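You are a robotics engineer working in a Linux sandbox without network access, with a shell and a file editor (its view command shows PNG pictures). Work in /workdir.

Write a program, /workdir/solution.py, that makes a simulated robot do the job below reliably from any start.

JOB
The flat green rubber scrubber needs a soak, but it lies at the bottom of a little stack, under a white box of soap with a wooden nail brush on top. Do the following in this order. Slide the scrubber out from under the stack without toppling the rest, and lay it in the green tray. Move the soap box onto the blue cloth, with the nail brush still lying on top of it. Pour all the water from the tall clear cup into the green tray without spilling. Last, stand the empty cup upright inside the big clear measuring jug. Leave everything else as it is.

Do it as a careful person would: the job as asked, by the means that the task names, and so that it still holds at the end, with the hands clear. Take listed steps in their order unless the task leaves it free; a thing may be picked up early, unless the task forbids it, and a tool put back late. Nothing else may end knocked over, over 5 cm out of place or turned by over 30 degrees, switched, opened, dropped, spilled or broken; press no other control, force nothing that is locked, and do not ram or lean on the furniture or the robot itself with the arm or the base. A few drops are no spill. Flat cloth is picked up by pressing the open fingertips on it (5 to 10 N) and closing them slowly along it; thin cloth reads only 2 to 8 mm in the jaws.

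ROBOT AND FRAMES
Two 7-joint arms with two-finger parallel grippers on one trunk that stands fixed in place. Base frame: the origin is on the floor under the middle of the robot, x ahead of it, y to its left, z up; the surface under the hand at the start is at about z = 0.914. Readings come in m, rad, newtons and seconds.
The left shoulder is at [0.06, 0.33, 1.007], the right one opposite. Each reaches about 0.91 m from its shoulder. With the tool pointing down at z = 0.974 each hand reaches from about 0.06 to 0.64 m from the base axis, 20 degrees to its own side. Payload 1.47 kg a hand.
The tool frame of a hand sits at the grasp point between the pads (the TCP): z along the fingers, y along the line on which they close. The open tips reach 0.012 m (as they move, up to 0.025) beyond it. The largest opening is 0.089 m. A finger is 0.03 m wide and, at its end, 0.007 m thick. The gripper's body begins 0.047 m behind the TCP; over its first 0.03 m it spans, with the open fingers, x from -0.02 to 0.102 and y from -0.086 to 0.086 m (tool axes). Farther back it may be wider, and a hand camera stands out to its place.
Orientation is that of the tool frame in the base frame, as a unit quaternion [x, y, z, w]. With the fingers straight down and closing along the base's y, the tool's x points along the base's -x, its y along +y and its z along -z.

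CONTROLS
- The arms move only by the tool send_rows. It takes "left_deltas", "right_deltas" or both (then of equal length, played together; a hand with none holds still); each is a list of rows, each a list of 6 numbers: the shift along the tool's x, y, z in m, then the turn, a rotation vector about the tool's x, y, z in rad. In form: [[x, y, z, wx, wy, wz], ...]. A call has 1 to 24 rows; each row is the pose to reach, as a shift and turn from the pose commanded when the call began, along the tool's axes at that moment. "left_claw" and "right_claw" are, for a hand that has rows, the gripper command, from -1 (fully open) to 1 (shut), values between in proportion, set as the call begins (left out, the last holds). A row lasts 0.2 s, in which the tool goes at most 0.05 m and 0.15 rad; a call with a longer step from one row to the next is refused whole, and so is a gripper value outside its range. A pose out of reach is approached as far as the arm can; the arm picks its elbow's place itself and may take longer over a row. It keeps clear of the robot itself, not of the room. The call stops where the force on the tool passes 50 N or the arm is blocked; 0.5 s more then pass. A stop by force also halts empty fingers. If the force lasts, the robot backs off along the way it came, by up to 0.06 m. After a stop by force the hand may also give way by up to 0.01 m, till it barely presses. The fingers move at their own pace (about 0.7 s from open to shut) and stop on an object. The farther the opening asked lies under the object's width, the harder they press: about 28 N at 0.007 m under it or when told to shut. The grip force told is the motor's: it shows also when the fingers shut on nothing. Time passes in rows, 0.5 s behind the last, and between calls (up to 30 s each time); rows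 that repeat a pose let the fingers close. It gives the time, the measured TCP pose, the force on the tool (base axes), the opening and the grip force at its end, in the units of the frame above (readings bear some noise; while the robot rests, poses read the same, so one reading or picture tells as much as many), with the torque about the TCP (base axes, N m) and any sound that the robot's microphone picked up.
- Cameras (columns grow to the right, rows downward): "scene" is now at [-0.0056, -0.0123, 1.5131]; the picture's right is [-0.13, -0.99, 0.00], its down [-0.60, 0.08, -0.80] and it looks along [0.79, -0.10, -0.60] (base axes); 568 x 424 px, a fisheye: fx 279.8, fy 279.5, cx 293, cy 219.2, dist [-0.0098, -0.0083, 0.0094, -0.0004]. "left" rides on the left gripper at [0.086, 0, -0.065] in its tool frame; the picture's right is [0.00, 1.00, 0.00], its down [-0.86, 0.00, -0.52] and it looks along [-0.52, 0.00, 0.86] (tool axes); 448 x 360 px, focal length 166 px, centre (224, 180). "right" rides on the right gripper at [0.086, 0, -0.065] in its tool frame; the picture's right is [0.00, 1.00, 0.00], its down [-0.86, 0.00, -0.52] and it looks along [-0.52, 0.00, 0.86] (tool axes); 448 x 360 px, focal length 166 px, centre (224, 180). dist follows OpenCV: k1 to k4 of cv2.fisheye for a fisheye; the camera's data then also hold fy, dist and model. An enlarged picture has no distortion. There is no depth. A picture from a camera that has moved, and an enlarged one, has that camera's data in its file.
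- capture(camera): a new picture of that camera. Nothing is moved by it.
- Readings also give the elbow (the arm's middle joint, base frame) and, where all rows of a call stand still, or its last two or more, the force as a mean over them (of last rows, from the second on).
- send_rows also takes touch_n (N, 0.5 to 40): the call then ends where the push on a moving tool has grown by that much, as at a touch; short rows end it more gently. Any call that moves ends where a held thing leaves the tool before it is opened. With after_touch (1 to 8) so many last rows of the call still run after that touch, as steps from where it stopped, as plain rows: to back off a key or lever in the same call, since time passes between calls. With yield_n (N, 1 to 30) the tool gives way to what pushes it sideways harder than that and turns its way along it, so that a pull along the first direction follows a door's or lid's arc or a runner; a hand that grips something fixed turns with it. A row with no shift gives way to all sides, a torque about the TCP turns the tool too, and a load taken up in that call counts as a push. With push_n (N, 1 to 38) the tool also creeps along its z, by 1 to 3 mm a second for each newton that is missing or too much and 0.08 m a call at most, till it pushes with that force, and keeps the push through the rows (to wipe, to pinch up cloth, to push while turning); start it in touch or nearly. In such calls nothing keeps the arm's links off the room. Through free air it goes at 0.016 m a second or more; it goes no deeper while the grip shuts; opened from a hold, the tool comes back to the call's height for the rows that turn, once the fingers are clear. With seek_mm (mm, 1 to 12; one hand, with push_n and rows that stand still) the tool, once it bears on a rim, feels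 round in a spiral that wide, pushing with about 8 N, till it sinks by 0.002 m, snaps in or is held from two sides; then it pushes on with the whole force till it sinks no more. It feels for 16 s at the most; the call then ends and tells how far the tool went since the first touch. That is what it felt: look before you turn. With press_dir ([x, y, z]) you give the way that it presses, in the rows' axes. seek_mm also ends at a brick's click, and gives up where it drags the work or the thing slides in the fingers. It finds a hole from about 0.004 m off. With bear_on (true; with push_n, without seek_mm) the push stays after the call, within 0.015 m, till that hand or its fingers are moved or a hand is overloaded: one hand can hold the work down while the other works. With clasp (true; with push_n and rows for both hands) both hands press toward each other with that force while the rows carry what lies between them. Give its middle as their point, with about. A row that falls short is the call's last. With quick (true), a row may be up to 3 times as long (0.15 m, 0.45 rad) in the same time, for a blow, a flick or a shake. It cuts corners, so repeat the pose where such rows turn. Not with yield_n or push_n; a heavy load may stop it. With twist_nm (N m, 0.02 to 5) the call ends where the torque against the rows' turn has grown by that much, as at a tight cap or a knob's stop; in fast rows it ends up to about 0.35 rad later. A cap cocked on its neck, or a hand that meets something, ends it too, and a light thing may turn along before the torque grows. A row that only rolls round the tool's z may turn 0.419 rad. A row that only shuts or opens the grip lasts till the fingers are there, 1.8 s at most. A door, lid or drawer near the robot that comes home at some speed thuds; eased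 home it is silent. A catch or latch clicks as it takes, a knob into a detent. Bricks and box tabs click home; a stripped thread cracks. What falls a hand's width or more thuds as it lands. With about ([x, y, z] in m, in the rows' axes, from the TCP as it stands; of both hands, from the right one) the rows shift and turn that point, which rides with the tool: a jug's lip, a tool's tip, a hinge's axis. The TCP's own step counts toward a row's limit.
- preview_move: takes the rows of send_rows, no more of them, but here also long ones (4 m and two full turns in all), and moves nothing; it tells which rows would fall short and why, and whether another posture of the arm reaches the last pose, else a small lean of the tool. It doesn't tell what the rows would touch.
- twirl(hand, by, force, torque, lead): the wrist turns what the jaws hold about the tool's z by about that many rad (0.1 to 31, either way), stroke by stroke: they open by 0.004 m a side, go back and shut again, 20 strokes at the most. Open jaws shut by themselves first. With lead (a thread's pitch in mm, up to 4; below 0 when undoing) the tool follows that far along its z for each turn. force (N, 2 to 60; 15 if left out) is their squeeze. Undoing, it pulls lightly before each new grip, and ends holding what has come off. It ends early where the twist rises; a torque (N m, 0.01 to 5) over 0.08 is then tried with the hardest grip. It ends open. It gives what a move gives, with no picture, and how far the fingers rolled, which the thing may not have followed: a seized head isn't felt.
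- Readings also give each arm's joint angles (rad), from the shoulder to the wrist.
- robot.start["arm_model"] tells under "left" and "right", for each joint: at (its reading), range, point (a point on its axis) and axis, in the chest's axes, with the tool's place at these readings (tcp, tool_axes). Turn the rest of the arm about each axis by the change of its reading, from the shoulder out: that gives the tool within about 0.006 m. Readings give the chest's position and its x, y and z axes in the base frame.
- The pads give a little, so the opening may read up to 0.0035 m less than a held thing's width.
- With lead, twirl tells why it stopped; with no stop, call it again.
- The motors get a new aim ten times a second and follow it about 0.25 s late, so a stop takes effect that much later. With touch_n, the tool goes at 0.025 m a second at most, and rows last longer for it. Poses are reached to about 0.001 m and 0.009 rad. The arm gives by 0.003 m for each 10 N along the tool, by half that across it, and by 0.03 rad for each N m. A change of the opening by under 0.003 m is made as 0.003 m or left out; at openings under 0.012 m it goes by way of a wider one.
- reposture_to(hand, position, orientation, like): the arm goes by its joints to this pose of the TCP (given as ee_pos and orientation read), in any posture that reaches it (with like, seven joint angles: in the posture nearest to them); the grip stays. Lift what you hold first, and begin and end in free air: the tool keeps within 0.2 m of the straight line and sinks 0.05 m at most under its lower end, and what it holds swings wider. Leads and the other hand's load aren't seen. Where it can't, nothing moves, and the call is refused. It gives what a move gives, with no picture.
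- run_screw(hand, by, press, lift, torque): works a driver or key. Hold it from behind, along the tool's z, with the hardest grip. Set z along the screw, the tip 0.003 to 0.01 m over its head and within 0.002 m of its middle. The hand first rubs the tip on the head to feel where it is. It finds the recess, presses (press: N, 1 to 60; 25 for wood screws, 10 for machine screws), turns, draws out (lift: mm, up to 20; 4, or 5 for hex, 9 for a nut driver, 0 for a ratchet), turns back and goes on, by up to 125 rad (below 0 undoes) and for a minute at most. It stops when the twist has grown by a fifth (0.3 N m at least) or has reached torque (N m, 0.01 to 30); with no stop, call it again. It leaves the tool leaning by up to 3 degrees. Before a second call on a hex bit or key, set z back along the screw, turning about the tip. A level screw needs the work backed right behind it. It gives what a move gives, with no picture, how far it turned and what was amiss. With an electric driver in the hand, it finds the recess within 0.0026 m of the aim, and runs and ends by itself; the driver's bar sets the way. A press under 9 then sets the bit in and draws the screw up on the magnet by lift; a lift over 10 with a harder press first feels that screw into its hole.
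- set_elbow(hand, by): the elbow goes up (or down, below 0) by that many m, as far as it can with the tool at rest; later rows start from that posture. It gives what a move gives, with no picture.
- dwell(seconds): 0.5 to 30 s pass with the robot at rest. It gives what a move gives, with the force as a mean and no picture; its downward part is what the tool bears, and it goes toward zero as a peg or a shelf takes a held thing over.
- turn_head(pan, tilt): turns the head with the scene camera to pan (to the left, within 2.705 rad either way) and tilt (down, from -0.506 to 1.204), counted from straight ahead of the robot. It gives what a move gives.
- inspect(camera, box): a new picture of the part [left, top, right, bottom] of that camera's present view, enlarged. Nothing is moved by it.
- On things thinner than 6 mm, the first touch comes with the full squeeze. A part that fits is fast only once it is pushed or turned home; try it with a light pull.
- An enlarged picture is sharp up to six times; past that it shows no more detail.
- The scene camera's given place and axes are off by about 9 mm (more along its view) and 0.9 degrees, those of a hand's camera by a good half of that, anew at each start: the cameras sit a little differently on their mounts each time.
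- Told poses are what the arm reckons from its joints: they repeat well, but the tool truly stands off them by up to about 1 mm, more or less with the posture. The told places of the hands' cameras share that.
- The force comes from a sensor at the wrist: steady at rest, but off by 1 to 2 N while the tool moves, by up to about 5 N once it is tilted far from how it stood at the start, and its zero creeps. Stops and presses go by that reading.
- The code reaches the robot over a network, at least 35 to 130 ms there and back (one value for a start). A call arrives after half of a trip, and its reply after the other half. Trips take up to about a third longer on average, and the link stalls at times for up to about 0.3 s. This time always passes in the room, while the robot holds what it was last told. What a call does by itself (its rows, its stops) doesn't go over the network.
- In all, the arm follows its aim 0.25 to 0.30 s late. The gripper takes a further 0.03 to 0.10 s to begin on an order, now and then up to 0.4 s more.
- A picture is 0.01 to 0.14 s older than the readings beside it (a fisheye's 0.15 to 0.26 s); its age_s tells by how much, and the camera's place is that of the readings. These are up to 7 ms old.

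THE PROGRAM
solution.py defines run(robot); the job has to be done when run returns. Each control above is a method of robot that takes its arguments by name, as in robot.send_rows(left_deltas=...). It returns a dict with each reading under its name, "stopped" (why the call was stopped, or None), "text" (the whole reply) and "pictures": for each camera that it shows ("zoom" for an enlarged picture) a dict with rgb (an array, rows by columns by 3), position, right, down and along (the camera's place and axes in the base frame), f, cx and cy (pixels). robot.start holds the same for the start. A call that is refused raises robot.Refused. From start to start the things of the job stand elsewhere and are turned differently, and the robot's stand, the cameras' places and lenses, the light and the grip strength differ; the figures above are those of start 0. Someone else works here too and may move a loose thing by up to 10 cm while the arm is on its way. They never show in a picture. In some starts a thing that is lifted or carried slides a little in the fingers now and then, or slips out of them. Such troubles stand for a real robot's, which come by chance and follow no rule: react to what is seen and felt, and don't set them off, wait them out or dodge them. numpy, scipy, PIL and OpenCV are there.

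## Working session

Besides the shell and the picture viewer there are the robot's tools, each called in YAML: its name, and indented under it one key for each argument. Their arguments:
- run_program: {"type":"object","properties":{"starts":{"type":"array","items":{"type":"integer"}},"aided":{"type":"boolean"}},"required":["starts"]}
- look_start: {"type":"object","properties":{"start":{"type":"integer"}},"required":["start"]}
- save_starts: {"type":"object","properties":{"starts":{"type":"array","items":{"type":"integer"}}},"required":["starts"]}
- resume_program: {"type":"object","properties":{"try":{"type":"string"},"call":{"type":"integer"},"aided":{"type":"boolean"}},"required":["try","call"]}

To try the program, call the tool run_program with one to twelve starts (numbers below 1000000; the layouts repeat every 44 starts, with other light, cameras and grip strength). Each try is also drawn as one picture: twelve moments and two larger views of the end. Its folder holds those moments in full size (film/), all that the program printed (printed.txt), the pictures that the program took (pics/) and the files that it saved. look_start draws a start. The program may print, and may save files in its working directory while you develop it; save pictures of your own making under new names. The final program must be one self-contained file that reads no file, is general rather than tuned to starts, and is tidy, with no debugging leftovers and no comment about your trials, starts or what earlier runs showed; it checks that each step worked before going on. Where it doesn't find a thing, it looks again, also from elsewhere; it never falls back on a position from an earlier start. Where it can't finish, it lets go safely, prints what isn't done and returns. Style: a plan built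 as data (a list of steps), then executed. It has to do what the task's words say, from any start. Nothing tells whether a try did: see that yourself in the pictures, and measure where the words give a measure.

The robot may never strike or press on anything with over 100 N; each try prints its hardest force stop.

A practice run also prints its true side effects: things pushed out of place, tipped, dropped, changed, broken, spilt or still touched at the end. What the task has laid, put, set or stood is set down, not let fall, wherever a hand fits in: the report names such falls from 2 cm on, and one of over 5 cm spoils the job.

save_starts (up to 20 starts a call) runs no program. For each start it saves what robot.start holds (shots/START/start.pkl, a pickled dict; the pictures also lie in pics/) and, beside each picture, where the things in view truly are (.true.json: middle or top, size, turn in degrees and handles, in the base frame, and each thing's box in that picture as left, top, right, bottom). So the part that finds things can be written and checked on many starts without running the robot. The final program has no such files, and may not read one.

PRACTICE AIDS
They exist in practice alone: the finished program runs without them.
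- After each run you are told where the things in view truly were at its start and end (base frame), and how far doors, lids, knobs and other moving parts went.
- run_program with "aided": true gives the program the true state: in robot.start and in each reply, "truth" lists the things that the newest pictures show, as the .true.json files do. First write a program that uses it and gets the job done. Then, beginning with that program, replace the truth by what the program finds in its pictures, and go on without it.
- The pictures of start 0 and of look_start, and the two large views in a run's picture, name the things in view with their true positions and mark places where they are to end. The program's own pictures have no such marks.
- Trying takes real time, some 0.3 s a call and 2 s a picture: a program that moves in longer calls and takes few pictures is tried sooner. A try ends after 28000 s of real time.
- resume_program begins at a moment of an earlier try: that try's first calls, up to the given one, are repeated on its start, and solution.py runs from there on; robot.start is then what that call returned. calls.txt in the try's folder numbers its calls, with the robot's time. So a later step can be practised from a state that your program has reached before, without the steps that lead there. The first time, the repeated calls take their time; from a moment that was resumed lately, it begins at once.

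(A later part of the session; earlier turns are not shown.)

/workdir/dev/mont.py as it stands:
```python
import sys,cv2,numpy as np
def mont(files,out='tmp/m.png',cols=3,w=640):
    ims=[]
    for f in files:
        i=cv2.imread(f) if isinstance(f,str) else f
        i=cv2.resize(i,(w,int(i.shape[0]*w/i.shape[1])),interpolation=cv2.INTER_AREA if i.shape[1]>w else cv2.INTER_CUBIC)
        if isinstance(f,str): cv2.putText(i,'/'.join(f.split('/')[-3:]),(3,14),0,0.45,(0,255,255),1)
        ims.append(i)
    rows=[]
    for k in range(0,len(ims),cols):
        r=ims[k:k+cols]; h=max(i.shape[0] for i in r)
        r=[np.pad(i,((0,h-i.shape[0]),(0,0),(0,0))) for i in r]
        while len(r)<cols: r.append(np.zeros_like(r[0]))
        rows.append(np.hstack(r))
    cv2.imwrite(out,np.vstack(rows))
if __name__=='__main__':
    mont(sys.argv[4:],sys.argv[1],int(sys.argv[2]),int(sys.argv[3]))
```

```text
start 3: the program ran to its end; ended at 32 s after 33 calls; force stops 0; side effects: none; picture: runs/009_start3/film.png
truly, at the start (base frame, m): silicone scrubber middle [0.5, -0.149, 0.921], turned -90.0 degrees; peg tray top [0.505, 0.084, 0.918], turned 87.0 degrees; soap box middle [0.509, -0.155, 0.944], turned -90.0 degrees; face cloth middle [0.731, 0.078, 0.917], its own corners [[0.596, 0.216, 0.918], [0.593, -0.047, 0.917], [0.858, -0.054, 0.916], [0.862, 0.208, 0.919]], 100% lying open; tall plastic cup middle [0.36, 0.154, 0.987], turned 13.0 degrees; peg tray middle [0.505, 0.084, 0.934], turned 87.0 degrees; jug top [0.508, -0.372, 0.918], turned 135.0 degrees; nail brush middle [0.509, -0.155, 0.978], turned -90.0 degrees; measuring jug middle [0.498, -0.362, 0.986], turned 135.0 degrees; sink stopper middle [0.62, 0.28, 0.928], turned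 -90.0 degrees; striped sport socks middle [0.66, -0.15, 0.941]; striped sport socks middle [0.65, -0.27, 0.941]
truly, at the end (base frame, m): silicone scrubber middle [0.5, -0.149, 0.921], turned -90.0 degrees; peg tray top [0.505, 0.084, 0.918], turned 87.0 degrees; soap box middle [0.509, -0.155, 0.944], turned -90.0 degrees; face cloth middle [0.731, 0.078, 0.917], its own corners [[0.596, 0.216, 0.918], [0.593, -0.047, 0.917], [0.858, -0.054, 0.916], [0.862, 0.208, 0.919]], 100% lying open; tall plastic cup middle [0.36, 0.154, 0.987], turned 13.0 degrees; peg tray middle [0.505, 0.084, 0.934], turned 87.0 degrees; jug top [0.508, -0.372, 0.918], turned 135.0 degrees; measuring jug middle [0.498, -0.362, 0.986], turned 135.0 degrees; nail brush middle [0.509, -0.155, 0.978], turned -90.0 degrees; striped sport socks middle [0.65, -0.27, 0.941]; sink stopper middle [0.62, 0.28, 0.928], turned -90.0 degrees; sponge middle [0.66, 0.4, 0.93]; striped sport socks middle [0.66, -0.15, 0.941]; worn sponge middle [0.624, -0.505, 0.925]; scrubbing brush middle [0.79, 0.383, 0.956], turned -82.0 degrees
truly, parts that move: tumble dryer program dial turns from 0 (shut) to 315 (open) degrees: 0 at the start, 0 to 0 on the way, 0 at the end; top drawer slides from 0 (shut) to 420 (open) mm: 0 at the start, 0 to 0 on the way, 0 at the end; kitchen scale tare button slides from 0 (shut) to 2 (open) mm: -0 at the start, -0 to -0 on the way, -0 at the end
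repost left None 3.9 [0.4497, 0.3001, 1.2198] [0.007, -0.621, 0.061, 2.063, 0.002, 1.178, 0.063]
repost right None 7.6 [0.4498, -0.3001, 1.2197] [0.017, -0.62, 0.052, 2.063, 0.0, 1.178, 0.07]
left t 11.5 at [0.4982, 0.4235, 1.1716] err [0.4 0.5 0.9] F [0.0, -0.2, -0.1] w 0.0887 0.1 q [-0.305, -0.429, 0.176, 2.046, -0.223, 1.082, 0.634]
left t 14.8 at [0.4988, 0.1471, 1.172] err [1.  0.1 1.3] F [0.1, 0.0, -0.4] w 0.0887 0.0 q [0.293, -0.367, 0.017, 2.011, 0.232, 1.014, -0.463]
left t 17.2 at [0.286, 0.1538, 1.1426] err [ 0.8 -0.2 -0.6] F [0.1, 0.0, 0.0] w 0.0887 0.1 q [0.147, -1.333, 0.501, 2.602, 0.18, 1.082, 0.452]
left t 19.4 at [0.3486, 0.1536, 1.1506] err [ 0.6 -0.4 -0.1] F [-0.1, 0.0, 0.0] w 0.0887 0.1 q [0.028, -0.916, 0.429, 2.34, 0.159, 1.169, 0.363]
left t 21.1 at [0.4502, 0.3006, 1.2203] err [0.2 0.6 0.3] F [0.2, -0.4, 0.2] w 0.0887 0.1 q [-0.061, -0.625, 0.099, 2.065, 0.045, 1.176, 0.031]
right t 23.2 at [0.4984, -0.4228, 1.1723] err [0.6 0.2 1.6] F [-0.1, 1.3, 0.1] w 0.0887 0.1 q [-0.297, -0.429, 0.169, 2.044, -0.23, 1.082, 0.637]
right t 26.4 at [0.4983, -0.1472, 1.171] err [ 0.5 -0.2  0.3] F [-0.5, 0.3, -0.4] w 0.0887 0.0 q [0.302, -0.368, 0.016, 2.016, 0.22, 1.009, -0.454]
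right t 28.7 at [0.353, -0.3624, 1.1431] err [-0.2 -0.4 -0.1] F [0.0, 0.3, 0.0] w 0.0887 0.1 q [-0.094, -1.271, -0.058, 2.717, 0.056, 0.904, -0.152]
right t 30.2 at [0.4871, -0.3612, 1.1507] err [ 1.1  0.8 -0. ] F [-0.1, 0.0, -0.1] w 0.0887 0.0 q [-0.073, -0.553, -0.017, 2.225, 0.049, 0.948, -0.11]
right t 31.6 at [0.4499, -0.3002, 1.2201] err [-0.1 -0.2  0.1] F [0.5, 0.2, -0.2] w 0.0887 0.1 q [-0.058, -0.63, 0.099, 2.07, 0.044, 1.169, 0.033]

start 4: the program ran to its end; ended at 31 s after 33 calls; force stops 0; side effects: none; picture: runs/009_start4/film.png
truly, at the start (base frame, m): silicone scrubber middle [0.55, -0.149, 0.921], turned -90.0 degrees; peg tray top [0.483, 0.129, 0.918], turned 58.0 degrees; soap box middle [0.559, -0.155, 0.944], turned -90.0 degrees; face cloth middle [0.781, 0.078, 0.917], its own corners [[0.646, 0.216, 0.918], [0.643, -0.047, 0.917], [0.908, -0.054, 0.916], [0.912, 0.208, 0.919]], 100% lying open; tall plastic cup middle [0.486, 0.367, 0.987], turned 98.0 degrees; peg tray middle [0.483, 0.129, 0.934], turned 58.0 degrees; jug top [0.562, -0.394, 0.918], turned 163.0 degrees; nail brush middle [0.559, -0.155, 0.978], turned -90.0 degrees
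truly, at the end (base frame, m): silicone scrubber middle [0.55, -0.149, 0.921], turned -90.0 degrees; peg tray top [0.483, 0.129, 0.918], turned 58.0 degrees; soap box middle [0.559, -0.155, 0.944], turned -90.0 degrees; face cloth middle [0.781, 0.078, 0.917], its own corners [[0.646, 0.216, 0.918], [0.643, -0.047, 0.917], [0.908, -0.054, 0.916], [0.912, 0.208, 0.919]], 100% lying open; tall plastic cup middle [0.486, 0.367, 0.987], turned 98.0 degrees; peg tray middle [0.483, 0.129, 0.934], turned 58.0 degrees; jug top [0.562, -0.394, 0.918], turned 163.0 degrees; measuring jug middle [0.548, -0.39, 0.986], turned 163.0 degrees; nail brush middle [0.559, -0.155, 0.978], turned -90.0 degrees; sink stopper middle [0.67, 0.28, 0.928], turned -90.0 degrees; striped sport socks middle [0.7, -0.27, 0.941]; sponge middle [0.71, 0.4, 0.93]; striped sport socks middle [0.71, -0.15, 0.941]; worn sponge middle [0.674, -0.505, 0.925]; tumble dryer program dial middle [0.436, 0.357, 0.776], turned to 0.0 degrees (shut 0.0, open 315.0)
truly, parts that move: tumble dryer program dial turns from 0 (shut) to 315 (open) degrees: 0 at the start, 0 to 0 on the way, 0 at the end; tumble dryer water tank slides from 0 (shut) to 200 (open) mm: 0 at the start, 0 to 0 on the way, 0 at the end; top drawer slides from 0 (shut) to 420 (open) mm: 0 at the start, 0 to 0 on the way, 0 at the end
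repost left None 3.9 [0.4501, 0.2998, 1.2198] [0.009, -0.62, 0.059, 2.063, 0.005, 1.176, 0.061]
repost right None 7.5 [0.4496, -0.3003, 1.2198] [-0.014, -0.627, 0.073, 2.07, 0.016, 1.173, 0.052]
left t 11.4 at [0.4972, 0.4235, 1.1717] err [-0.6  0.5  1. ] F [-0.6, -0.9, 0.1] w 0.0887 0.1 q [-0.309, -0.431, 0.178, 2.046, -0.227, 1.084, 0.634]
left t 14.7 at [0.4978, 0.1471, 1.1713] err [-0.   0.1  0.6] F [0.8, -0.1, 1.6] w 0.0887 0.0 q [0.288, -0.368, 0.026, 2.014, 0.229, 1.016, -0.454]
left t 16.9 at [0.34, 0.3674, 1.1421] err [-1.2  0.4 -1.1] F [1.7, -1.3, 1.2] w 0.0887 0.2 q [-0.115, -1.314, -0.066, 2.723, 0.054, 0.956, -0.168]
left t 18.6 at [0.4747, 0.3672, 1.1494] err [ 0.7  0.2 -1.3] F [0.7, -1.3, 0.8] w 0.0887 0.1 q [-0.087, -0.597, -0.021, 2.258, 0.052, 0.956, -0.122]
left t 19.9 at [0.4494, 0.3005, 1.2195] err [-0.6  0.5 -0.5] F [0.8, -0.6, 0.2] w 0.0887 0.1 q [-0.072, -0.63, 0.108, 2.07, 0.049, 1.173, 0.033]
right t 22.1 at [0.4976, -0.4232, 1.1704] err [-0.2 -0.2 -0.3] F [0.1, 0.2, 0.0] w 0.0887 0.1 q [-0.33, -0.429, 0.197, 2.046, -0.218, 1.086, 0.627]
right t 25.4 at [0.4984, -0.1465, 1.1714] err [0.6 0.5 0.7] F [0.2, -0.1, 0.5] w 0.0887 0.0 q [0.267, -0.365, 0.042, 2.011, 0.243, 1.018, -0.463]
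right t 27.6 at [0.4032, -0.3892, 1.1432] err [ 0.   0.8 -0. ] F [0.1, 0.4, 0.2] w 0.0887 0.1 q [-0.122, -1.03, -0.093, 2.642, 0.091, 0.756, -0.239]
right t 29.1 at [0.5365, -0.3893, 1.151] err [0.5 0.7 0.3] F [-0.7, 0.1, 0.1] w 0.0887 0.0 q [-0.101, -0.372, -0.044, 2.084, 0.07, 0.916, -0.169]
right t 30.6 at [0.4499, -0.2996, 1.2192] err [-0.1  0.4 -0.8] F [0.2, -0.3, 0.0] w 0.0887 0.1 q [-0.072, -0.625, 0.11, 2.065, 0.049, 1.178, 0.033]

start 8: the program ran to its end; ended at 34 s after 33 calls; force stops 0; side effects: none; picture: runs/009_start8/film.png
truly, at the start (base frame, m): silicone scrubber middle [0.5, -0.199, 0.921], turned -90.0 degrees; peg tray top [0.419, 0.05, 0.918], turned -82.0 degrees; soap box middle [0.509, -0.205, 0.944], turned -90.0 degrees; face cloth middle [0.731, 0.028, 0.917], its own corners [[0.596, 0.166, 0.918], [0.593, -0.096, 0.917], [0.858, -0.104, 0.916], [0.862, 0.159, 0.919]], 100% lying open; tall plastic cup middle [0.435, 0.23, 0.987], turned -145.0 degrees; peg tray middle [0.419, 0.05, 0.934], turned -82.0 degrees; jug top [0.451, -0.471, 0.918], turned -97.0 degrees; measuring jug middle [0.449, -0.486, 0.986], turned -97.0 degrees; nail brush middle [0.509, -0.205, 0.978], turned -90.0 degrees; striped sport socks middle [0.65, -0.32, 0.941]
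truly, at the end (base frame, m): silicone scrubber middle [0.5, -0.199, 0.921], turned -90.0 degrees; peg tray top [0.419, 0.05, 0.918], turned -82.0 degrees; soap box middle [0.509, -0.205, 0.944], turned -90.0 degrees; face cloth middle [0.731, 0.028, 0.917], its own corners [[0.596, 0.166, 0.918], [0.593, -0.096, 0.917], [0.858, -0.104, 0.916], [0.862, 0.159, 0.919]], 100% lying open; tall plastic cup middle [0.435, 0.23, 0.987], turned -145.0 degrees; peg tray middle [0.419, 0.05, 0.934], turned -82.0 degrees; jug top [0.451, -0.471, 0.918], turned -97.0 degrees; nail brush middle [0.509, -0.205, 0.978], turned -90.0 degrees; measuring jug middle [0.449, -0.486, 0.986], turned -97.0 degrees; striped sport socks middle [0.65, -0.32, 0.941]; sink stopper middle [0.62, 0.23, 0.928], turned -90.0 degrees; sponge middle [0.66, 0.35, 0.93]; striped sport socks middle [0.66, -0.2, 0.941]; worn sponge middle [0.624, -0.555, 0.925]; scrubbing brush middle [0.79, 0.333, 0.956], turned -82.0 degrees; tumble dryer program dial middle [0.386, 0.307, 0.776], turned to 0.0 degrees (shut 0.0, open 315.0)
truly, parts that move: tumble dryer program dial turns from 0 (shut) to 315 (open) degrees: 0 at the start, 0 to 0 on the way, 0 at the end; tumble dryer water tank slides from 0 (shut) to 200 (open) mm: 0 at the start, 0 to 0 on the way, 0 at the end; top drawer slides from 0 (shut) to 420 (open) mm: 0 at the start, 0 to 0 on the way, 0 at the end; kitchen scale tare button slides from 0 (shut) to 2 (open) mm: -0 at the start, -0 to -0 on the way, -0 at the end
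repost left None 3.6 [0.4495, 0.2999, 1.2195] [0.0, -0.625, 0.065, 2.068, 0.007, 1.173, 0.063]
repost right None 7.5 [0.4497, -0.2996, 1.22] [0.019, -0.621, 0.054, 2.063, -0.007, 1.178, 0.072]
left t 11.0 at [0.4985, 0.4235, 1.171] err [0.7 0.5 0.3] F [-0.1, 0.7, 0.2] w 0.0888 0.0 q [-0.312, -0.428, 0.18, 2.042, -0.218, 1.084, 0.621]
left t 14.3 at [0.498, 0.1468, 1.1709] err [ 0.2 -0.2  0.2] F [-0.6, 0.2, -0.6] w 0.0888 0.0 q [0.281, -0.365, 0.03, 2.011, 0.236, 1.019, -0.464]
left t 16.6 at [0.2909, 0.23, 1.1437] err [0.7 0.  0.5] F [-0.1, 0.7, -0.8] w 0.0888 0.0 q [0.077, -1.461, 0.311, 2.693, 0.152, 1.119, 0.236]
left t 18.9 at [0.4223, 0.2302, 1.1512] err [-0.7  0.2  0.5] F [-0.7, 0.2, -0.3] w 0.0888 0.1 q [-0.07, -0.761, 0.286, 2.32, 0.112, 1.042, 0.164]
left t 21.0 at [0.45, 0.2993, 1.2208] err [ 0.  -0.7  0.8] F [-0.7, 0.0, -0.2] w 0.0888 0.0 q [-0.106, -0.623, 0.131, 2.056, 0.07, 1.185, 0.014]
right t 23.0 at [0.4984, -0.4237, 1.1707] err [ 0.6 -0.7 -0. ] F [0.1, 0.5, 0.1] w 0.0888 0.1 q [-0.291, -0.428, 0.162, 2.047, -0.225, 1.08, 0.634]
right t 26.1 at [0.4981, -0.1473, 1.1715] err [ 0.3 -0.3  0.8] F [-0.1, -0.2, 0.0] w 0.0888 0.0 q [0.305, -0.367, 0.007, 2.012, 0.234, 1.016, -0.463]
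right t 29.0 at [0.3045, -0.4864, 1.1419] err [ 0.3 -0.4 -1.3] F [0.1, 0.6, -0.2] w 0.0888 0.1 q [-0.222, -1.269, -0.407, 2.632, -0.044, 1.023, -0.489]
right t 31.4 at [0.4369, -0.4858, 1.1502] err [-0.1  0.2 -0.5] F [0.0, 0.4, -0.1] w 0.0888 0.0 q [-0.056, -0.63, -0.326, 2.236, -0.007, 1.019, -0.368]
right t 33.9 at [0.4502, -0.3013, 1.2196] err [ 0.2 -1.3 -0.4] F [0.0, 0.5, -0.2] w 0.0888 0.1 q [-0.016, -0.623, 0.072, 2.065, 0.019, 1.176, 0.049]

start 9: the program ran to its end; ended at 32 s after 33 calls; force stops 0; side effects: none; picture: runs/009_start9/film.png
truly, at the start (base frame, m): silicone scrubber middle [0.5, -0.199, 0.921], turned -90.0 degrees; peg tray top [0.495, 0.073, 0.918], turned 93.0 degrees; soap box middle [0.509, -0.205, 0.944], turned -90.0 degrees; face cloth middle [0.731, 0.028, 0.917], its own corners [[0.596, 0.166, 0.918], [0.593, -0.096, 0.917], [0.858, -0.104, 0.916], [0.862, 0.159, 0.919]], 100% lying open; tall plastic cup middle [0.45, 0.249, 0.987], turned 144.0 degrees; peg tray middle [0.495, 0.073, 0.934], turned 93.0 degrees; jug top [0.384, -0.458, 0.918], turned 102.0 degrees; measuring jug middle [0.381, -0.444, 0.986], turned 102.0 degrees; nail brush middle [0.509, -0.205, 0.978], turned -90.0 degrees; striped sport socks middle [0.65, -0.32, 0.941]
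truly, at the end (base frame, m): silicone scrubber middle [0.5, -0.199, 0.921], turned -90.0 degrees; peg tray top [0.495, 0.073, 0.918], turned 93.0 degrees; soap box middle [0.509, -0.205, 0.944], turned -90.0 degrees; face cloth middle [0.731, 0.028, 0.917], its own corners [[0.596, 0.166, 0.918], [0.593, -0.096, 0.917], [0.858, -0.104, 0.916], [0.862, 0.159, 0.919]], 100% lying open; tall plastic cup middle [0.45, 0.249, 0.987], turned 144.0 degrees; peg tray middle [0.495, 0.073, 0.934], turned 93.0 degrees; jug top [0.384, -0.458, 0.918], turned 102.0 degrees; nail brush middle [0.509, -0.205, 0.978], turned -90.0 degrees; measuring jug middle [0.381, -0.444, 0.986], turned 102.0 degrees; striped sport socks middle [0.65, -0.32, 0.941]; sink stopper middle [0.62, 0.23, 0.928], turned -90.0 degrees; sponge middle [0.66, 0.35, 0.93]; striped sport socks middle [0.66, -0.2, 0.941]; worn sponge middle [0.624, -0.555, 0.925]; scrubbing brush middle [0.79, 0.333, 0.956], turned -82.0 degrees; tumble dryer program dial middle [0.386, 0.307, 0.776], turned to 0.0 degrees (shut 0.0, open 315.0)
truly, parts that move: tumble dryer program dial turns from 0 (shut) to 315 (open) degrees: 0 at the start, 0 to 0 on the way, 0 at the end; tumble dryer water tank slides from 0 (shut) to 200 (open) mm: 0 at the start, 0 to 0 on the way, 0 at the end; top drawer slides from 0 (shut) to 420 (open) mm: 0 at the start, 0 to 0 on the way, 0 at the end; kitchen scale tare button slides from 0 (shut) to 2 (open) mm: -0 at the start, -0 to -0 on the way, -0 at the end
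repost left None 3.7 [0.4501, 0.3005, 1.22] [0.005, -0.621, 0.059, 2.065, 0.005, 1.175, 0.059]
repost right None 7.6 [0.45, -0.3004, 1.2202] [0.014, -0.623, 0.056, 2.066, -0.002, 1.175, 0.07]
left t 11.2 at [0.498, 0.4225, 1.1705] err [ 0.2 -0.5 -0.2] F [-0.3, 0.2, 0.8] w 0.0888 0.1 q [-0.312, -0.431, 0.183, 2.047, -0.227, 1.084, 0.635]
left t 14.4 at [0.4978, 0.1459, 1.1716] err [-0.  -1.1  0.9] F [-0.4, -0.1, 0.4] w 0.0888 0.0 q [0.284, -0.367, 0.03, 2.011, 0.23, 1.018, -0.449]
left t 16.6 at [0.3048, 0.2483, 1.143] err [-0.4 -0.7 -0.2] F [-0.5, 0.4, 1.0] w 0.0888 0.2 q [0.054, -1.435, 0.257, 2.71, 0.131, 1.073, 0.182]
left t 18.3 at [0.4386, 0.2488, 1.1495] err [ 0.6 -0.2 -1.2] F [-0.3, 0.0, 0.1] w 0.0888 0.0 q [-0.072, -0.714, 0.239, 2.307, 0.094, 1.016, 0.126]
left t 19.6 at [0.4498, 0.2999, 1.2195] err [-0.2 -0.1 -0.5] F [-0.2, 0.3, 0.7] w 0.0888 0.0 q [-0.094, -0.628, 0.122, 2.066, 0.066, 1.178, 0.016]
right t 21.7 at [0.498, -0.4231, 1.1709] err [ 0.2 -0.1  0.2] F [-0.1, -0.1, -0.2] w 0.0888 0.1 q [-0.3, -0.429, 0.175, 2.046, -0.234, 1.086, 0.634]
right t 24.9 at [0.4978, -0.1462, 1.17] err [-0.   0.8 -0.7] F [-0.2, 0.3, 0.2] w 0.0888 0.2 q [0.297, -0.367, 0.019, 2.014, 0.225, 1.014, -0.459]
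right t 27.7 at [0.2845, -0.4445, 1.1435] err [-0.7 -0.5  0.3] F [-0.2, 0.2, -0.2] w 0.0888 0.1 q [-0.211, -1.421, -0.316, 2.681, -0.044, 1.122, -0.386]
right t 29.8 at [0.3681, -0.4444, 1.1512] err [-0.9 -0.4  0.5] F [-0.3, 0.0, -0.3] w 0.0888 0.1 q [-0.113, -0.902, -0.229, 2.389, -0.033, 1.138, -0.3]
right t 31.6 at [0.4493, -0.2995, 1.2196] err [-0.7  0.5 -0.4] F [0.0, -0.1, -0.1] w 0.0888 0.0 q [-0.056, -0.627, 0.101, 2.066, 0.042, 1.178, 0.031]

start 13: the program ran to its end; ended at 35 s after 33 calls; force stops 0; side effects: none; picture: runs/009_start13/film.png
truly, at the start (base frame, m): silicone scrubber middle [0.45, -0.149, 0.921], turned -90.0 degrees; peg tray top [0.393, 0.178, 0.918], turned -117.0 degrees; soap box middle [0.459, -0.155, 0.944], turned -90.0 degrees; face cloth middle [0.681, 0.078, 0.917], its own corners [[0.546, 0.216, 0.918], [0.543, -0.047, 0.917], [0.808, -0.054, 0.916], [0.812, 0.209, 0.919]], 100% lying open; tall plastic cup middle [0.417, 0.478, 0.987], turned -167.0 degrees; peg tray middle [0.393, 0.178, 0.934], turned -117.0 degrees; jug top [0.419, -0.375, 0.918], turned -23.0 degrees; nail brush middle [0.459, -0.155, 0.978], turned -90.0 degrees; measuring jug middle [0.432, -0.381, 0.986], turned -23.0 degrees
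truly, at the end (base frame, m): silicone scrubber middle [0.45, -0.149, 0.921], turned -90.0 degrees; peg tray top [0.393, 0.178, 0.918], turned -117.0 degrees; soap box middle [0.459, -0.155, 0.944], turned -90.0 degrees; face cloth middle [0.681, 0.078, 0.917], its own corners [[0.546, 0.216, 0.918], [0.543, -0.047, 0.917], [0.808, -0.054, 0.916], [0.812, 0.209, 0.919]], 100% lying open; tall plastic cup middle [0.417, 0.478, 0.987], turned -167.0 degrees; peg tray middle [0.393, 0.178, 0.934], turned -117.0 degrees; jug top [0.419, -0.375, 0.918], turned -23.0 degrees; measuring jug middle [0.432, -0.381, 0.986], turned -23.0 degrees; nail brush middle [0.459, -0.155, 0.978], turned -90.0 degrees; striped sport socks middle [0.6, -0.27, 0.941]; sink stopper middle [0.57, 0.28, 0.928], turned -90.0 degrees; sponge middle [0.61, 0.4, 0.93]; striped sport socks middle [0.61, -0.15, 0.941]; worn sponge middle [0.574, -0.505, 0.925]; scrubbing brush middle [0.74, 0.383, 0.956], turned -82.0 degrees; powder scoop middle [0.72, -0.45, 0.935], turned -10.0 degrees
truly, parts that move: tumble dryer water tank slides from 0 (shut) to 200 (open) mm: 0 at the start, 0 to 0 on the way, 0 at the end; kitchen scale tare button slides from 0 (shut) to 2 (open) mm: -0 at the start, -0 to -0 on the way, -0 at the end; top drawer slides from 0 (shut) to 420 (open) mm: 0 at the start, 0 to 0 on the way, 0 at the end
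repost left None 3.8 [0.4499, 0.3002, 1.2201] [0.01, -0.621, 0.058, 2.065, 0.003, 1.176, 0.066]
repost right None 7.4 [0.4502, -0.2999, 1.2197] [0.007, -0.621, 0.059, 2.065, 0.005, 1.176, 0.066]
left t 11.4 at [0.4979, 0.4234, 1.1711] err [0.1 0.4 0.4] F [-0.9, 0.0, 0.7] w 0.0888 0.1 q [-0.304, -0.431, 0.175, 2.049, -0.229, 1.079, 0.637]
left t 14.6 at [0.4981, 0.1462, 1.1705] err [ 0.3 -0.8 -0.2] F [0.1, 0.0, 0.0] w 0.0888 0.0 q [0.295, -0.361, 0.021, 2.007, 0.223, 1.023, -0.457]
left t 17.7 at [0.285, 0.478, 1.1434] err [-0.2  0.   0.2] F [0.0, 0.0, 0.1] w 0.0888 0.0 q [-0.232, -1.347, -0.396, 2.639, -0.065, 1.098, -0.471]
left t 20.0 at [0.4042, 0.4786, 1.1508] err [-0.8  0.6  0.1] F [-0.4, 0.5, 0.0] w 0.0888 0.0 q [-0.084, -0.749, -0.305, 2.306, -0.035, 1.063, -0.351]
left t 22.6 at [0.4503, 0.3002, 1.2197] err [ 0.3  0.2 -0.3] F [-0.1, 0.1, 0.1] w 0.0888 0.1 q [-0.03, -0.625, 0.084, 2.066, 0.023, 1.173, 0.045]
right t 24.6 at [0.4984, -0.4235, 1.1716] err [ 0.6 -0.5  0.9] F [-0.2, 0.4, -0.1] w 0.0888 0.0 q [-0.305, -0.431, 0.175, 2.049, -0.223, 1.077, 0.628]
right t 27.9 at [0.4979, -0.1475, 1.1711] err [ 0.1 -0.5  0.4] F [-0.1, -0.3, 0.0] w 0.0888 0.1 q [0.291, -0.37, 0.021, 2.018, 0.229, 1.011, -0.461]
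right t 30.3 at [0.2864, -0.3818, 1.1433] err [-0.8 -0.8  0.1] F [-0.4, 0.7, 0.3] w 0.0888 0.1 q [-0.143, -1.517, -0.141, 2.731, 0.012, 1.148, -0.209]
right t 32.7 at [0.419, -0.3812, 1.1516] err [-1.  -0.2  0.9] F [-0.2, 0.6, -0.1] w 0.0888 0.2 q [-0.077, -0.785, -0.077, 2.36, 0.023, 1.04, -0.157]
right t 34.9 at [0.4498, -0.3011, 1.2203] err [-0.2 -1.1  0.3] F [-0.2, 0.3, -0.2] w 0.0888 0.1 q [-0.056, -0.625, 0.096, 2.063, 0.042, 1.178, 0.028]

start 14: the program ran to its end; ended at 34 s after 33 calls; force stops 0; side effects: none; picture: runs/009_start14/film.png
truly, at the start (base frame, m): silicone scrubber middle [0.55, -0.099, 0.921], turned -90.0 degrees; peg tray top [0.523, 0.121, 0.918], turned -11.0 degrees; soap box middle [0.559, -0.105, 0.944], turned -90.0 degrees; face cloth middle [0.781, 0.128, 0.917], its own corners [[0.646, 0.266, 0.918], [0.643, 0.004, 0.917], [0.908, -0.004, 0.916], [0.912, 0.259, 0.919]], 100% lying open; tall plastic cup middle [0.58, 0.591, 0.987], turned 74.0 degrees; peg tray middle [0.523, 0.121, 0.934], turned -11.0 degrees; jug top [0.434, -0.497, 0.918], turned -106.0 degrees; nail brush middle [0.559, -0.105, 0.978], turned -90.0 degrees; striped sport socks middle [0.71, -0.1, 0.941]; striped sport socks middle [0.7, -0.22, 0.941]; measuring jug middle [0.43, -0.511, 0.986], turned -106.0 degrees
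truly, at the end (base frame, m): silicone scrubber middle [0.55, -0.099, 0.921], turned -90.0 degrees; peg tray top [0.523, 0.121, 0.918], turned -11.0 degrees; soap box middle [0.559, -0.105, 0.944], turned -90.0 degrees; face cloth middle [0.781, 0.128, 0.917], its own corners [[0.646, 0.266, 0.918], [0.643, 0.004, 0.917], [0.908, -0.004, 0.916], [0.912, 0.259, 0.919]], 100% lying open; tall plastic cup middle [0.58, 0.591, 0.987], turned 74.0 degrees; peg tray middle [0.523, 0.121, 0.934], turned -11.0 degrees; jug top [0.434, -0.497, 0.918], turned -106.0 degrees; measuring jug middle [0.43, -0.511, 0.986], turned -106.0 degrees; nail brush middle [0.559, -0.105, 0.978], turned -90.0 degrees; sink stopper middle [0.67, 0.33, 0.928], turned -90.0 degrees; striped sport socks middle [0.7, -0.22, 0.941]; worn sponge middle [0.674, -0.455, 0.925]; sponge middle [0.71, 0.45, 0.93]; striped sport socks middle [0.71, -0.1, 0.941]
truly, parts that move: tumble dryer program dial turns from 0 (shut) to 315 (open) degrees: 0 at the start, 0 to 0 on the way, 0 at the end; tumble dryer water tank slides from 0 (shut) to 200 (open) mm: 0 at the start, 0 to 0 on the way, 0 at the end; washer start button slides from 0 (shut) to 3 (open) mm: -0 at the start, -0 to -0 on the way, -0 at the end; top drawer slides from 0 (shut) to 420 (open) mm: 0 at the start, 0 to 0 on the way, 0 at the end
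repost left None 3.9 [0.4497, 0.3002, 1.2202] [-0.007, -0.623, 0.068, 2.065, 0.012, 1.176, 0.058]
repost right None 7.6 [0.4499, -0.3004, 1.2198] [0.014, -0.623, 0.056, 2.066, 0.0, 1.175, 0.068]
left t 11.8 at [0.4981, 0.4233, 1.1701] err [ 0.3  0.3 -0.6] F [-0.7, 0.9, 0.9] w 0.0888 0.0 q [-0.323, -0.435, 0.19, 2.053, -0.223, 1.075, 0.63]
left t 15.1 at [0.4988, 0.1467, 1.1704] err [ 1.  -0.3 -0.3] F [0.0, 0.0, 0.0] w 0.0888 0.0 q [0.278, -0.365, 0.037, 2.012, 0.229, 1.014, -0.456]
left t 18.3 at [0.435, 0.591, 1.1437] err [-0.2  0.   0.5] F [-0.9, 0.4, 0.3] w 0.0888 0.0 q [-0.042, -0.623, -0.6, 2.302, 0.176, 0.731, -0.761]
left t 19.9 at [0.5685, 0.5911, 1.1501] err [ 0.5  0.1 -0.6] F [-0.5, 0.9, -0.1] w 0.0888 0.0 q [0.089, -0.028, -0.646, 1.723, 0.297, 1.005, -0.668]
left t 22.5 at [0.4492, 0.3, 1.2191] err [-0.8 -0.  -0.9] F [-0.4, 0.9, 0.3] w 0.0888 0.1 q [0.117, -0.623, -0.003, 2.068, -0.07, 1.176, 0.122]
right t 24.5 at [0.4978, -0.4227, 1.1714] err [-0.   0.3  0.7] F [-0.8, 0.4, -0.2] w 0.0888 0.1 q [-0.298, -0.433, 0.171, 2.049, -0.229, 1.08, 0.63]
right t 27.8 at [0.4977, -0.1463, 1.1708] err [-0.1  0.7  0.1] F [-0.6, 0.5, 0.5] w 0.0888 0.1 q [0.297, -0.367, 0.019, 2.014, 0.225, 1.012, -0.457]
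right t 30.9 at [0.2852, -0.5107, 1.1437] err [0.  0.3 0.5] F [-0.9, 0.2, 0.1] w 0.0888 0.0 q [-0.237, -1.269, -0.476, 2.588, -0.073, 1.079, -0.552]
right t 32.4 at [0.4191, -0.511, 1.1515] err [1.1 0.  0.8] F [-0.7, -0.3, 0.5] w 0.0888 0.1 q [-0.051, -0.654, -0.393, 2.227, -0.03, 1.049, -0.421]
right t 34.3 at [0.4496, -0.2995, 1.2196] err [-0.4  0.5 -0.4] F [-0.9, 0.2, 0.2] w 0.0888 0.0 q [-0.01, -0.623, 0.073, 2.066, 0.01, 1.176, 0.059]

start 16: the program ran to its end; ended at 35 s after 33 calls; force stops 0; side effects: none; picture: runs/009_start16/film.png
truly, at the start (base frame, m): silicone scrubber middle [0.5, -0.099, 0.921], turned -90.0 degrees; peg tray top [0.4, 0.203, 0.918], turned 80.0 degrees; soap box middle [0.509, -0.105, 0.944], turned -90.0 degrees; face cloth middle [0.731, 0.128, 0.917], its own corners [[0.596, 0.266, 0.918], [0.593, 0.004, 0.917], [0.858, -0.004, 0.916], [0.862, 0.259, 0.919]], 100% lying open; tall plastic cup middle [0.402, 0.537, 0.987], turned 169.0 degrees; peg tray middle [0.4, 0.203, 0.934], turned 80.0 degrees; jug top [0.404, -0.442, 0.918], turned 72.0 degrees; nail brush middle [0.509, -0.105, 0.978], turned -90.0 degrees
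truly, at the end (base frame, m): silicone scrubber middle [0.5, -0.099, 0.921], turned -90.0 degrees; peg tray top [0.4, 0.203, 0.918], turned 80.0 degrees; soap box middle [0.509, -0.105, 0.944], turned -90.0 degrees; face cloth middle [0.731, 0.128, 0.917], its own corners [[0.596, 0.266, 0.918], [0.593, 0.004, 0.917], [0.858, -0.004, 0.916], [0.862, 0.259, 0.919]], 100% lying open; tall plastic cup middle [0.402, 0.537, 0.987], turned 169.0 degrees; peg tray middle [0.4, 0.203, 0.934], turned 80.0 degrees; jug top [0.404, -0.442, 0.918], turned 72.0 degrees; measuring jug middle [0.409, -0.428, 0.986], turned 72.0 degrees; nail brush middle [0.509, -0.105, 0.978], turned -90.0 degrees; sink stopper middle [0.62, 0.33, 0.928], turned -90.0 degrees; striped sport socks middle [0.65, -0.22, 0.941]; worn sponge middle [0.624, -0.455, 0.925]; sponge middle [0.66, 0.45, 0.93]; striped sport socks middle [0.66, -0.1, 0.941]; powder scoop middle [0.77, -0.4, 0.935], turned -10.0 degrees
truly, parts that move: tumble dryer program dial turns from 0 (shut) to 315 (open) degrees: 0 at the start, 0 to 0 on the way, 0 at the end; tumble dryer water tank slides from 0 (shut) to 200 (open) mm: 0 at the start, 0 to 0 on the way, 0 at the end; top drawer slides from 0 (shut) to 420 (open) mm: 0 at the start, 0 to 0 on the way, 0 at the end; kitchen scale tare button slides from 0 (shut) to 2 (open) mm: -0 at the start, -0 to -0 on the way, -0 at the end
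repost left None 3.8 [0.4501, 0.2998, 1.22] [0.028, -0.62, 0.049, 2.063, -0.012, 1.176, 0.079]
repost right None 7.5 [0.4498, -0.2999, 1.2199] [-0.014, -0.623, 0.073, 2.065, 0.017, 1.176, 0.058]
left t 11.6 at [0.4978, 0.4234, 1.1707] err [-0.   0.4 -0. ] F [-0.8, -0.3, 1.1] w 0.0887 0.1 q [-0.283, -0.429, 0.159, 2.049, -0.237, 1.082, 0.637]
left t 14.9 at [0.4975, 0.1467, 1.1715] err [-0.3 -0.3  0.8] F [0.0, 1.5, 0.0] w 0.0887 0.1 q [0.314, -0.368, 0.003, 2.016, 0.225, 1.012, -0.456]
left t 18.4 at [0.2851, 0.5377, 1.1424] err [-0.1  0.7 -0.8] F [-0.2, 0.5, 0.3] w 0.0887 0.1 q [-0.243, -1.206, -0.538, 2.55, -0.073, 1.054, -0.62]
left t 20.6 at [0.3894, 0.5377, 1.1499] err [-0.6  0.7 -0.8] F [-0.7, 0.4, 0.4] w 0.0887 0.0 q [-0.082, -0.709, -0.45, 2.243, -0.044, 1.086, -0.489]
left t 23.6 at [0.4501, 0.3008, 1.2198] err [ 0.1  0.8 -0.2] F [-0.6, 0.5, 0.4] w 0.0887 0.0 q [-0.031, -0.627, 0.08, 2.068, 0.03, 1.171, 0.044]
right t 25.8 at [0.4986, -0.4228, 1.1709] err [0.8 0.2 0.2] F [0.4, -0.5, 0.3] w 0.0887 0.0 q [-0.328, -0.431, 0.194, 2.049, -0.215, 1.077, 0.621]
right t 29.2 at [0.4979, -0.1467, 1.1712] err [0.1 0.3 0.5] F [0.4, -0.1, -0.6] w 0.0887 0.0 q [0.272, -0.367, 0.038, 2.012, 0.237, 1.016, -0.463]
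right t 32.0 at [0.2851, -0.4283, 1.1436] err [-0.1 -0.3  0.4] F [0.1, -0.3, -0.3] w 0.0887 0.1 q [-0.218, -1.449, -0.264, 2.7, -0.016, 1.127, -0.353]
right t 33.6 at [0.3979, -0.4278, 1.1503] err [ 0.9  0.2 -0.4] F [0.2, -0.5, -0.4] w 0.0887 0.2 q [-0.108, -0.82, -0.178, 2.367, 0.003, 1.079, -0.264]
right t 35.2 at [0.4504, -0.2998, 1.2201] err [0.4 0.2 0.1] F [0.4, -0.6, 0.0] w 0.0887 0.0 q [-0.066, -0.623, 0.106, 2.061, 0.047, 1.178, 0.031]

start 17: the program ran to its end; ended at 34 s after 33 calls; force stops 0; side effects: none; picture: runs/009_start17/film.png
truly, at the start (base frame, m): silicone scrubber middle [0.5, -0.149, 0.921], turned -90.0 degrees; peg tray top [0.443, 0.099, 0.918], turned -105.0 degrees; soap box middle [0.509, -0.155, 0.944], turned -90.0 degrees; face cloth middle [0.731, 0.078, 0.917], its own corners [[0.596, 0.216, 0.918], [0.593, -0.047, 0.917], [0.858, -0.054, 0.916], [0.862, 0.208, 0.919]], 100% lying open; tall plastic cup middle [0.5, 0.498, 0.987], turned -64.0 degrees; peg tray middle [0.443, 0.099, 0.934], turned -105.0 degrees; jug top [0.493, -0.381, 0.918], turned -9.0 degrees; nail brush middle [0.509, -0.155, 0.978], turned -90.0 degrees; sink stopper middle [0.62, 0.28, 0.928], turned -90.0 degrees; measuring jug middle [0.507, -0.383, 0.986], turned -9.0 degrees
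truly, at the end (base frame, m): silicone scrubber middle [0.5, -0.149, 0.921], turned -90.0 degrees; peg tray top [0.443, 0.099, 0.918], turned -105.0 degrees; soap box middle [0.509, -0.155, 0.944], turned -90.0 degrees; face cloth middle [0.731, 0.078, 0.917], its own corners [[0.596, 0.216, 0.918], [0.593, -0.047, 0.917], [0.858, -0.054, 0.916], [0.862, 0.208, 0.919]], 100% lying open; tall plastic cup middle [0.5, 0.498, 0.987], turned -64.0 degrees; peg tray middle [0.443, 0.099, 0.934], turned -105.0 degrees; jug top [0.493, -0.381, 0.918], turned -9.0 degrees; measuring jug middle [0.507, -0.383, 0.986], turned -9.0 degrees; nail brush middle [0.509, -0.155, 0.978], turned -90.0 degrees; striped sport socks middle [0.65, -0.27, 0.941]; sink stopper middle [0.62, 0.28, 0.928], turned -90.0 degrees; sponge middle [0.66, 0.4, 0.93]; striped sport socks middle [0.66, -0.15, 0.941]; worn sponge middle [0.624, -0.505, 0.925]; scrubbing brush middle [0.79, 0.383, 0.956], turned -82.0 degrees
truly, parts that move: tumble dryer program dial turns from 0 (shut) to 315 (open) degrees: 0 at the start, 0 to 0 on the way, 0 at the end; tumble dryer water tank slides from 0 (shut) to 200 (open) mm: 0 at the start, 0 to 0 on the way, 0 at the end; top drawer slides from 0 (shut) to 420 (open) mm: 0 at the start, 0 to 0 on the way, 0 at the end; kitchen scale tare button slides from 0 (shut) to 2 (open) mm: -0 at the start, -0 to -0 on the way, -0 at the end
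repost left None 4.2 [0.4494, 0.2995, 1.2197] [0.016, -0.621, 0.058, 2.063, -0.003, 1.18, 0.073]
repost right None 7.8 [0.45, -0.3, 1.2196] [0.003, -0.625, 0.065, 2.068, 0.003, 1.171, 0.068]
left t 12.0 at [0.4991, 0.4238, 1.1709] err [1.3 0.8 0.2] F [0.0, -0.3, -0.3] w 0.0887 0.1 q [-0.295, -0.431, 0.166, 2.054, -0.229, 1.068, 0.632]
left t 15.3 at [0.4978, 0.1473, 1.1715] err [-0.   0.3  0.8] F [0.2, -0.3, 0.3] w 0.0887 0.1 q [0.302, -0.37, 0.012, 2.018, 0.223, 1.009, -0.459]
left t 18.4 at [0.356, 0.4991, 1.1431] err [ 0.8  1.1 -0.1] F [-0.2, -0.8, 0.4] w 0.0887 0.1 q [-0.171, -1.061, -0.405, 2.578, 0.012, 0.871, -0.518]
left t 20.1 at [0.4901, 0.4979, 1.1506] err [ 2.1 -0.1 -0.1] F [-0.4, -0.4, 0.1] w 0.0887 0.1 q [-0.021, -0.442, -0.356, 2.105, 0.054, 0.967, -0.407]
left t 22.1 at [0.4507, 0.3006, 1.2196] err [ 0.7  0.6 -0.4] F [0.0, -0.3, 0.2] w 0.0887 0.1 q [-0.002, -0.625, 0.065, 2.07, 0.009, 1.169, 0.059]
right t 24.2 at [0.4985, -0.4223, 1.1716] err [0.7 0.7 0.9] F [0.3, 0.1, -0.3] w 0.0887 0.1 q [-0.307, -0.428, 0.18, 2.044, -0.225, 1.084, 0.628]
right t 27.5 at [0.4971, -0.146, 1.1719] err [-0.7  1.   1.2] F [0.2, 0.6, -0.1] w 0.0887 0.0 q [0.288, -0.367, 0.026, 2.009, 0.236, 1.021, -0.461]
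right t 29.9 at [0.3613, -0.3829, 1.1433] err [-0.9  0.1  0.1] F [0.3, 0.0, -0.5] w 0.0887 0.1 q [-0.126, -1.208, -0.101, 2.691, 0.061, 0.885, -0.222]
right t 32.2 at [0.4944, -0.383, 1.1513] err [-0.6  0.   0.6] F [0.2, 0.2, -0.3] w 0.0887 0.1 q [-0.084, -0.517, -0.058, 2.194, 0.059, 0.949, -0.166]
right t 34.4 at [0.4509, -0.2999, 1.2194] err [ 0.9  0.1 -0.6] F [0.1, 0.1, -0.3] w 0.0887 0.1 q [-0.063, -0.62, 0.101, 2.061, 0.049, 1.178, 0.024]

start 18: the program ran to its end; ended at 33 s after 33 calls; force stops 0; side effects: none; picture: runs/009_start18/film.png
truly, at the start (base frame, m): silicone scrubber middle [0.55, -0.149, 0.921], turned -90.0 degrees; peg tray top [0.432, 0.131, 0.918], turned 87.0 degrees; soap box middle [0.559, -0.155, 0.944], turned -90.0 degrees; face cloth middle [0.781, 0.078, 0.917], its own corners [[0.646, 0.216, 0.918], [0.643, -0.047, 0.917], [0.908, -0.054, 0.916], [0.912, 0.208, 0.919]], 100% lying open; tall plastic cup middle [0.46, 0.506, 0.987], turned -156.0 degrees; peg tray middle [0.432, 0.131, 0.934], turned 87.0 degrees; jug top [0.551, -0.314, 0.918], turned -139.0 degrees; nail brush middle [0.559, -0.155, 0.978], turned -90.0 degrees; measuring jug middle [0.54, -0.324, 0.986], turned -139.0 degrees; sink stopper middle [0.67, 0.28, 0.928], turned -90.0 degrees
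truly, at the end (base frame, m): silicone scrubber middle [0.55, -0.149, 0.921], turned -90.0 degrees; peg tray top [0.432, 0.131, 0.918], turned 87.0 degrees; soap box middle [0.559, -0.155, 0.944], turned -90.0 degrees; face cloth middle [0.781, 0.078, 0.917], its own corners [[0.646, 0.216, 0.918], [0.643, -0.047, 0.917], [0.908, -0.054, 0.916], [0.912, 0.208, 0.919]], 100% lying open; tall plastic cup middle [0.46, 0.506, 0.987], turned -156.0 degrees; peg tray middle [0.432, 0.131, 0.934], turned 87.0 degrees; jug top [0.551, -0.314, 0.918], turned -139.0 degrees; measuring jug middle [0.54, -0.324, 0.986], turned -139.0 degrees; nail brush middle [0.559, -0.155, 0.978], turned -90.0 degrees; sink stopper middle [0.67, 0.28, 0.928], turned -90.0 degrees; striped sport socks middle [0.7, -0.27, 0.941]; sponge middle [0.71, 0.4, 0.93]; striped sport socks middle [0.71, -0.15, 0.941]; worn sponge middle [0.674, -0.505, 0.925]; tumble dryer program dial middle [0.436, 0.357, 0.776], turned to 0.0 degrees (shut 0.0, open 315.0)
truly, parts that move: tumble dryer program dial turns from 0 (shut) to 315 (open) degrees: 0 at the start, 0 to 0 on the way, 0 at the end; tumble dryer water tank slides from 0 (shut) to 200 (open) mm: 0 at the start, 0 to 0 on the way, 0 at the end; top drawer slides from 0 (shut) to 420 (open) mm: 0 at the start, 0 to 0 on the way, 0 at the end
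repost left None 3.7 [0.4498, 0.3007, 1.2203] [0.01, -0.623, 0.056, 2.065, 0.0, 1.176, 0.065]
repost right None 7.3 [0.4501, -0.2999, 1.2197] [-0.007, -0.623, 0.072, 2.066, 0.009, 1.175, 0.059]
left t 11.5 at [0.4979, 0.4221, 1.1707] err [ 0.1 -0.9 -0. ] F [-0.9, -0.6, -0.9] w 0.0888 0.0 q [-0.302, -0.429, 0.176, 2.046, -0.229, 1.086, 0.635]
left t 14.8 at [0.498, 0.1463, 1.1708] err [ 0.2 -0.7  0.1] F [-2.2, 0.1, -0.3] w 0.0888 0.0 q [0.295, -0.368, 0.023, 2.016, 0.223, 1.009, -0.45]
left t 18.0 at [0.314, 0.5057, 1.1425] err [-1.2 -0.3 -0.7] F [-2.4, 0.1, -1.5] w 0.0888 0.2 q [-0.22, -1.189, -0.438, 2.597, -0.038, 0.986, -0.531]
left t 19.6 at [0.4481, 0.5051, 1.1501] err [ 0.1 -0.9 -0.6] F [-1.9, 0.4, -0.9] w 0.0888 0.1 q [-0.045, -0.569, -0.367, 2.189, 0.002, 1.007, -0.408]
left t 21.6 at [0.4505, 0.2991, 1.2188] err [ 0.5 -0.9 -1.2] F [-1.6, 0.2, -1.1] w 0.0888 0.0 q [-0.012, -0.623, 0.075, 2.068, 0.014, 1.173, 0.061]
right t 23.8 at [0.498, -0.4229, 1.1708] err [0.2 0.1 0.1] F [-0.3, 0.1, 0.6] w 0.0888 0.0 q [-0.319, -0.435, 0.185, 2.053, -0.215, 1.075, 0.625]
right t 27.1 at [0.4972, -0.1465, 1.172] err [-0.6  0.5  1.3] F [0.7, 0.3, -0.7] w 0.0888 0.0 q [0.281, -0.372, 0.03, 2.016, 0.239, 1.012, -0.464]
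right t 29.5 at [0.3952, -0.3237, 1.1433] err [0.  0.3 0.1] F [0.0, 1.0, -0.6] w 0.0888 0.0 q [-0.07, -1.096, 0.065, 2.67, 0.099, 0.78, -0.058]
right t 31.1 at [0.528, -0.324, 1.1511] err [-0.   0.   0.4] F [0.0, 0.9, 0.0] w 0.0888 0.0 q [-0.108, -0.417, 0.098, 2.119, 0.058, 0.918, -0.031]
right t 32.5 at [0.4501, -0.2995, 1.2195] err [ 0.1  0.5 -0.5] F [0.4, 0.7, -0.5] w 0.0888 0.1 q [-0.087, -0.628, 0.119, 2.066, 0.063, 1.176, 0.017]
```

```bash
cd /workdir; R=runs/009_start3; python3 dev/mont.py tmp/m1.png 4 448 $R/g.png $R/gz0.png $R/gz1.png $R/gz2.png $R/left0.png $R/left0z.png $R/left1.png $R/left2.png $R/left3z.png $R/left4z.png $R/right0z.png $R/right2z.png
```

```text
(no output)
```

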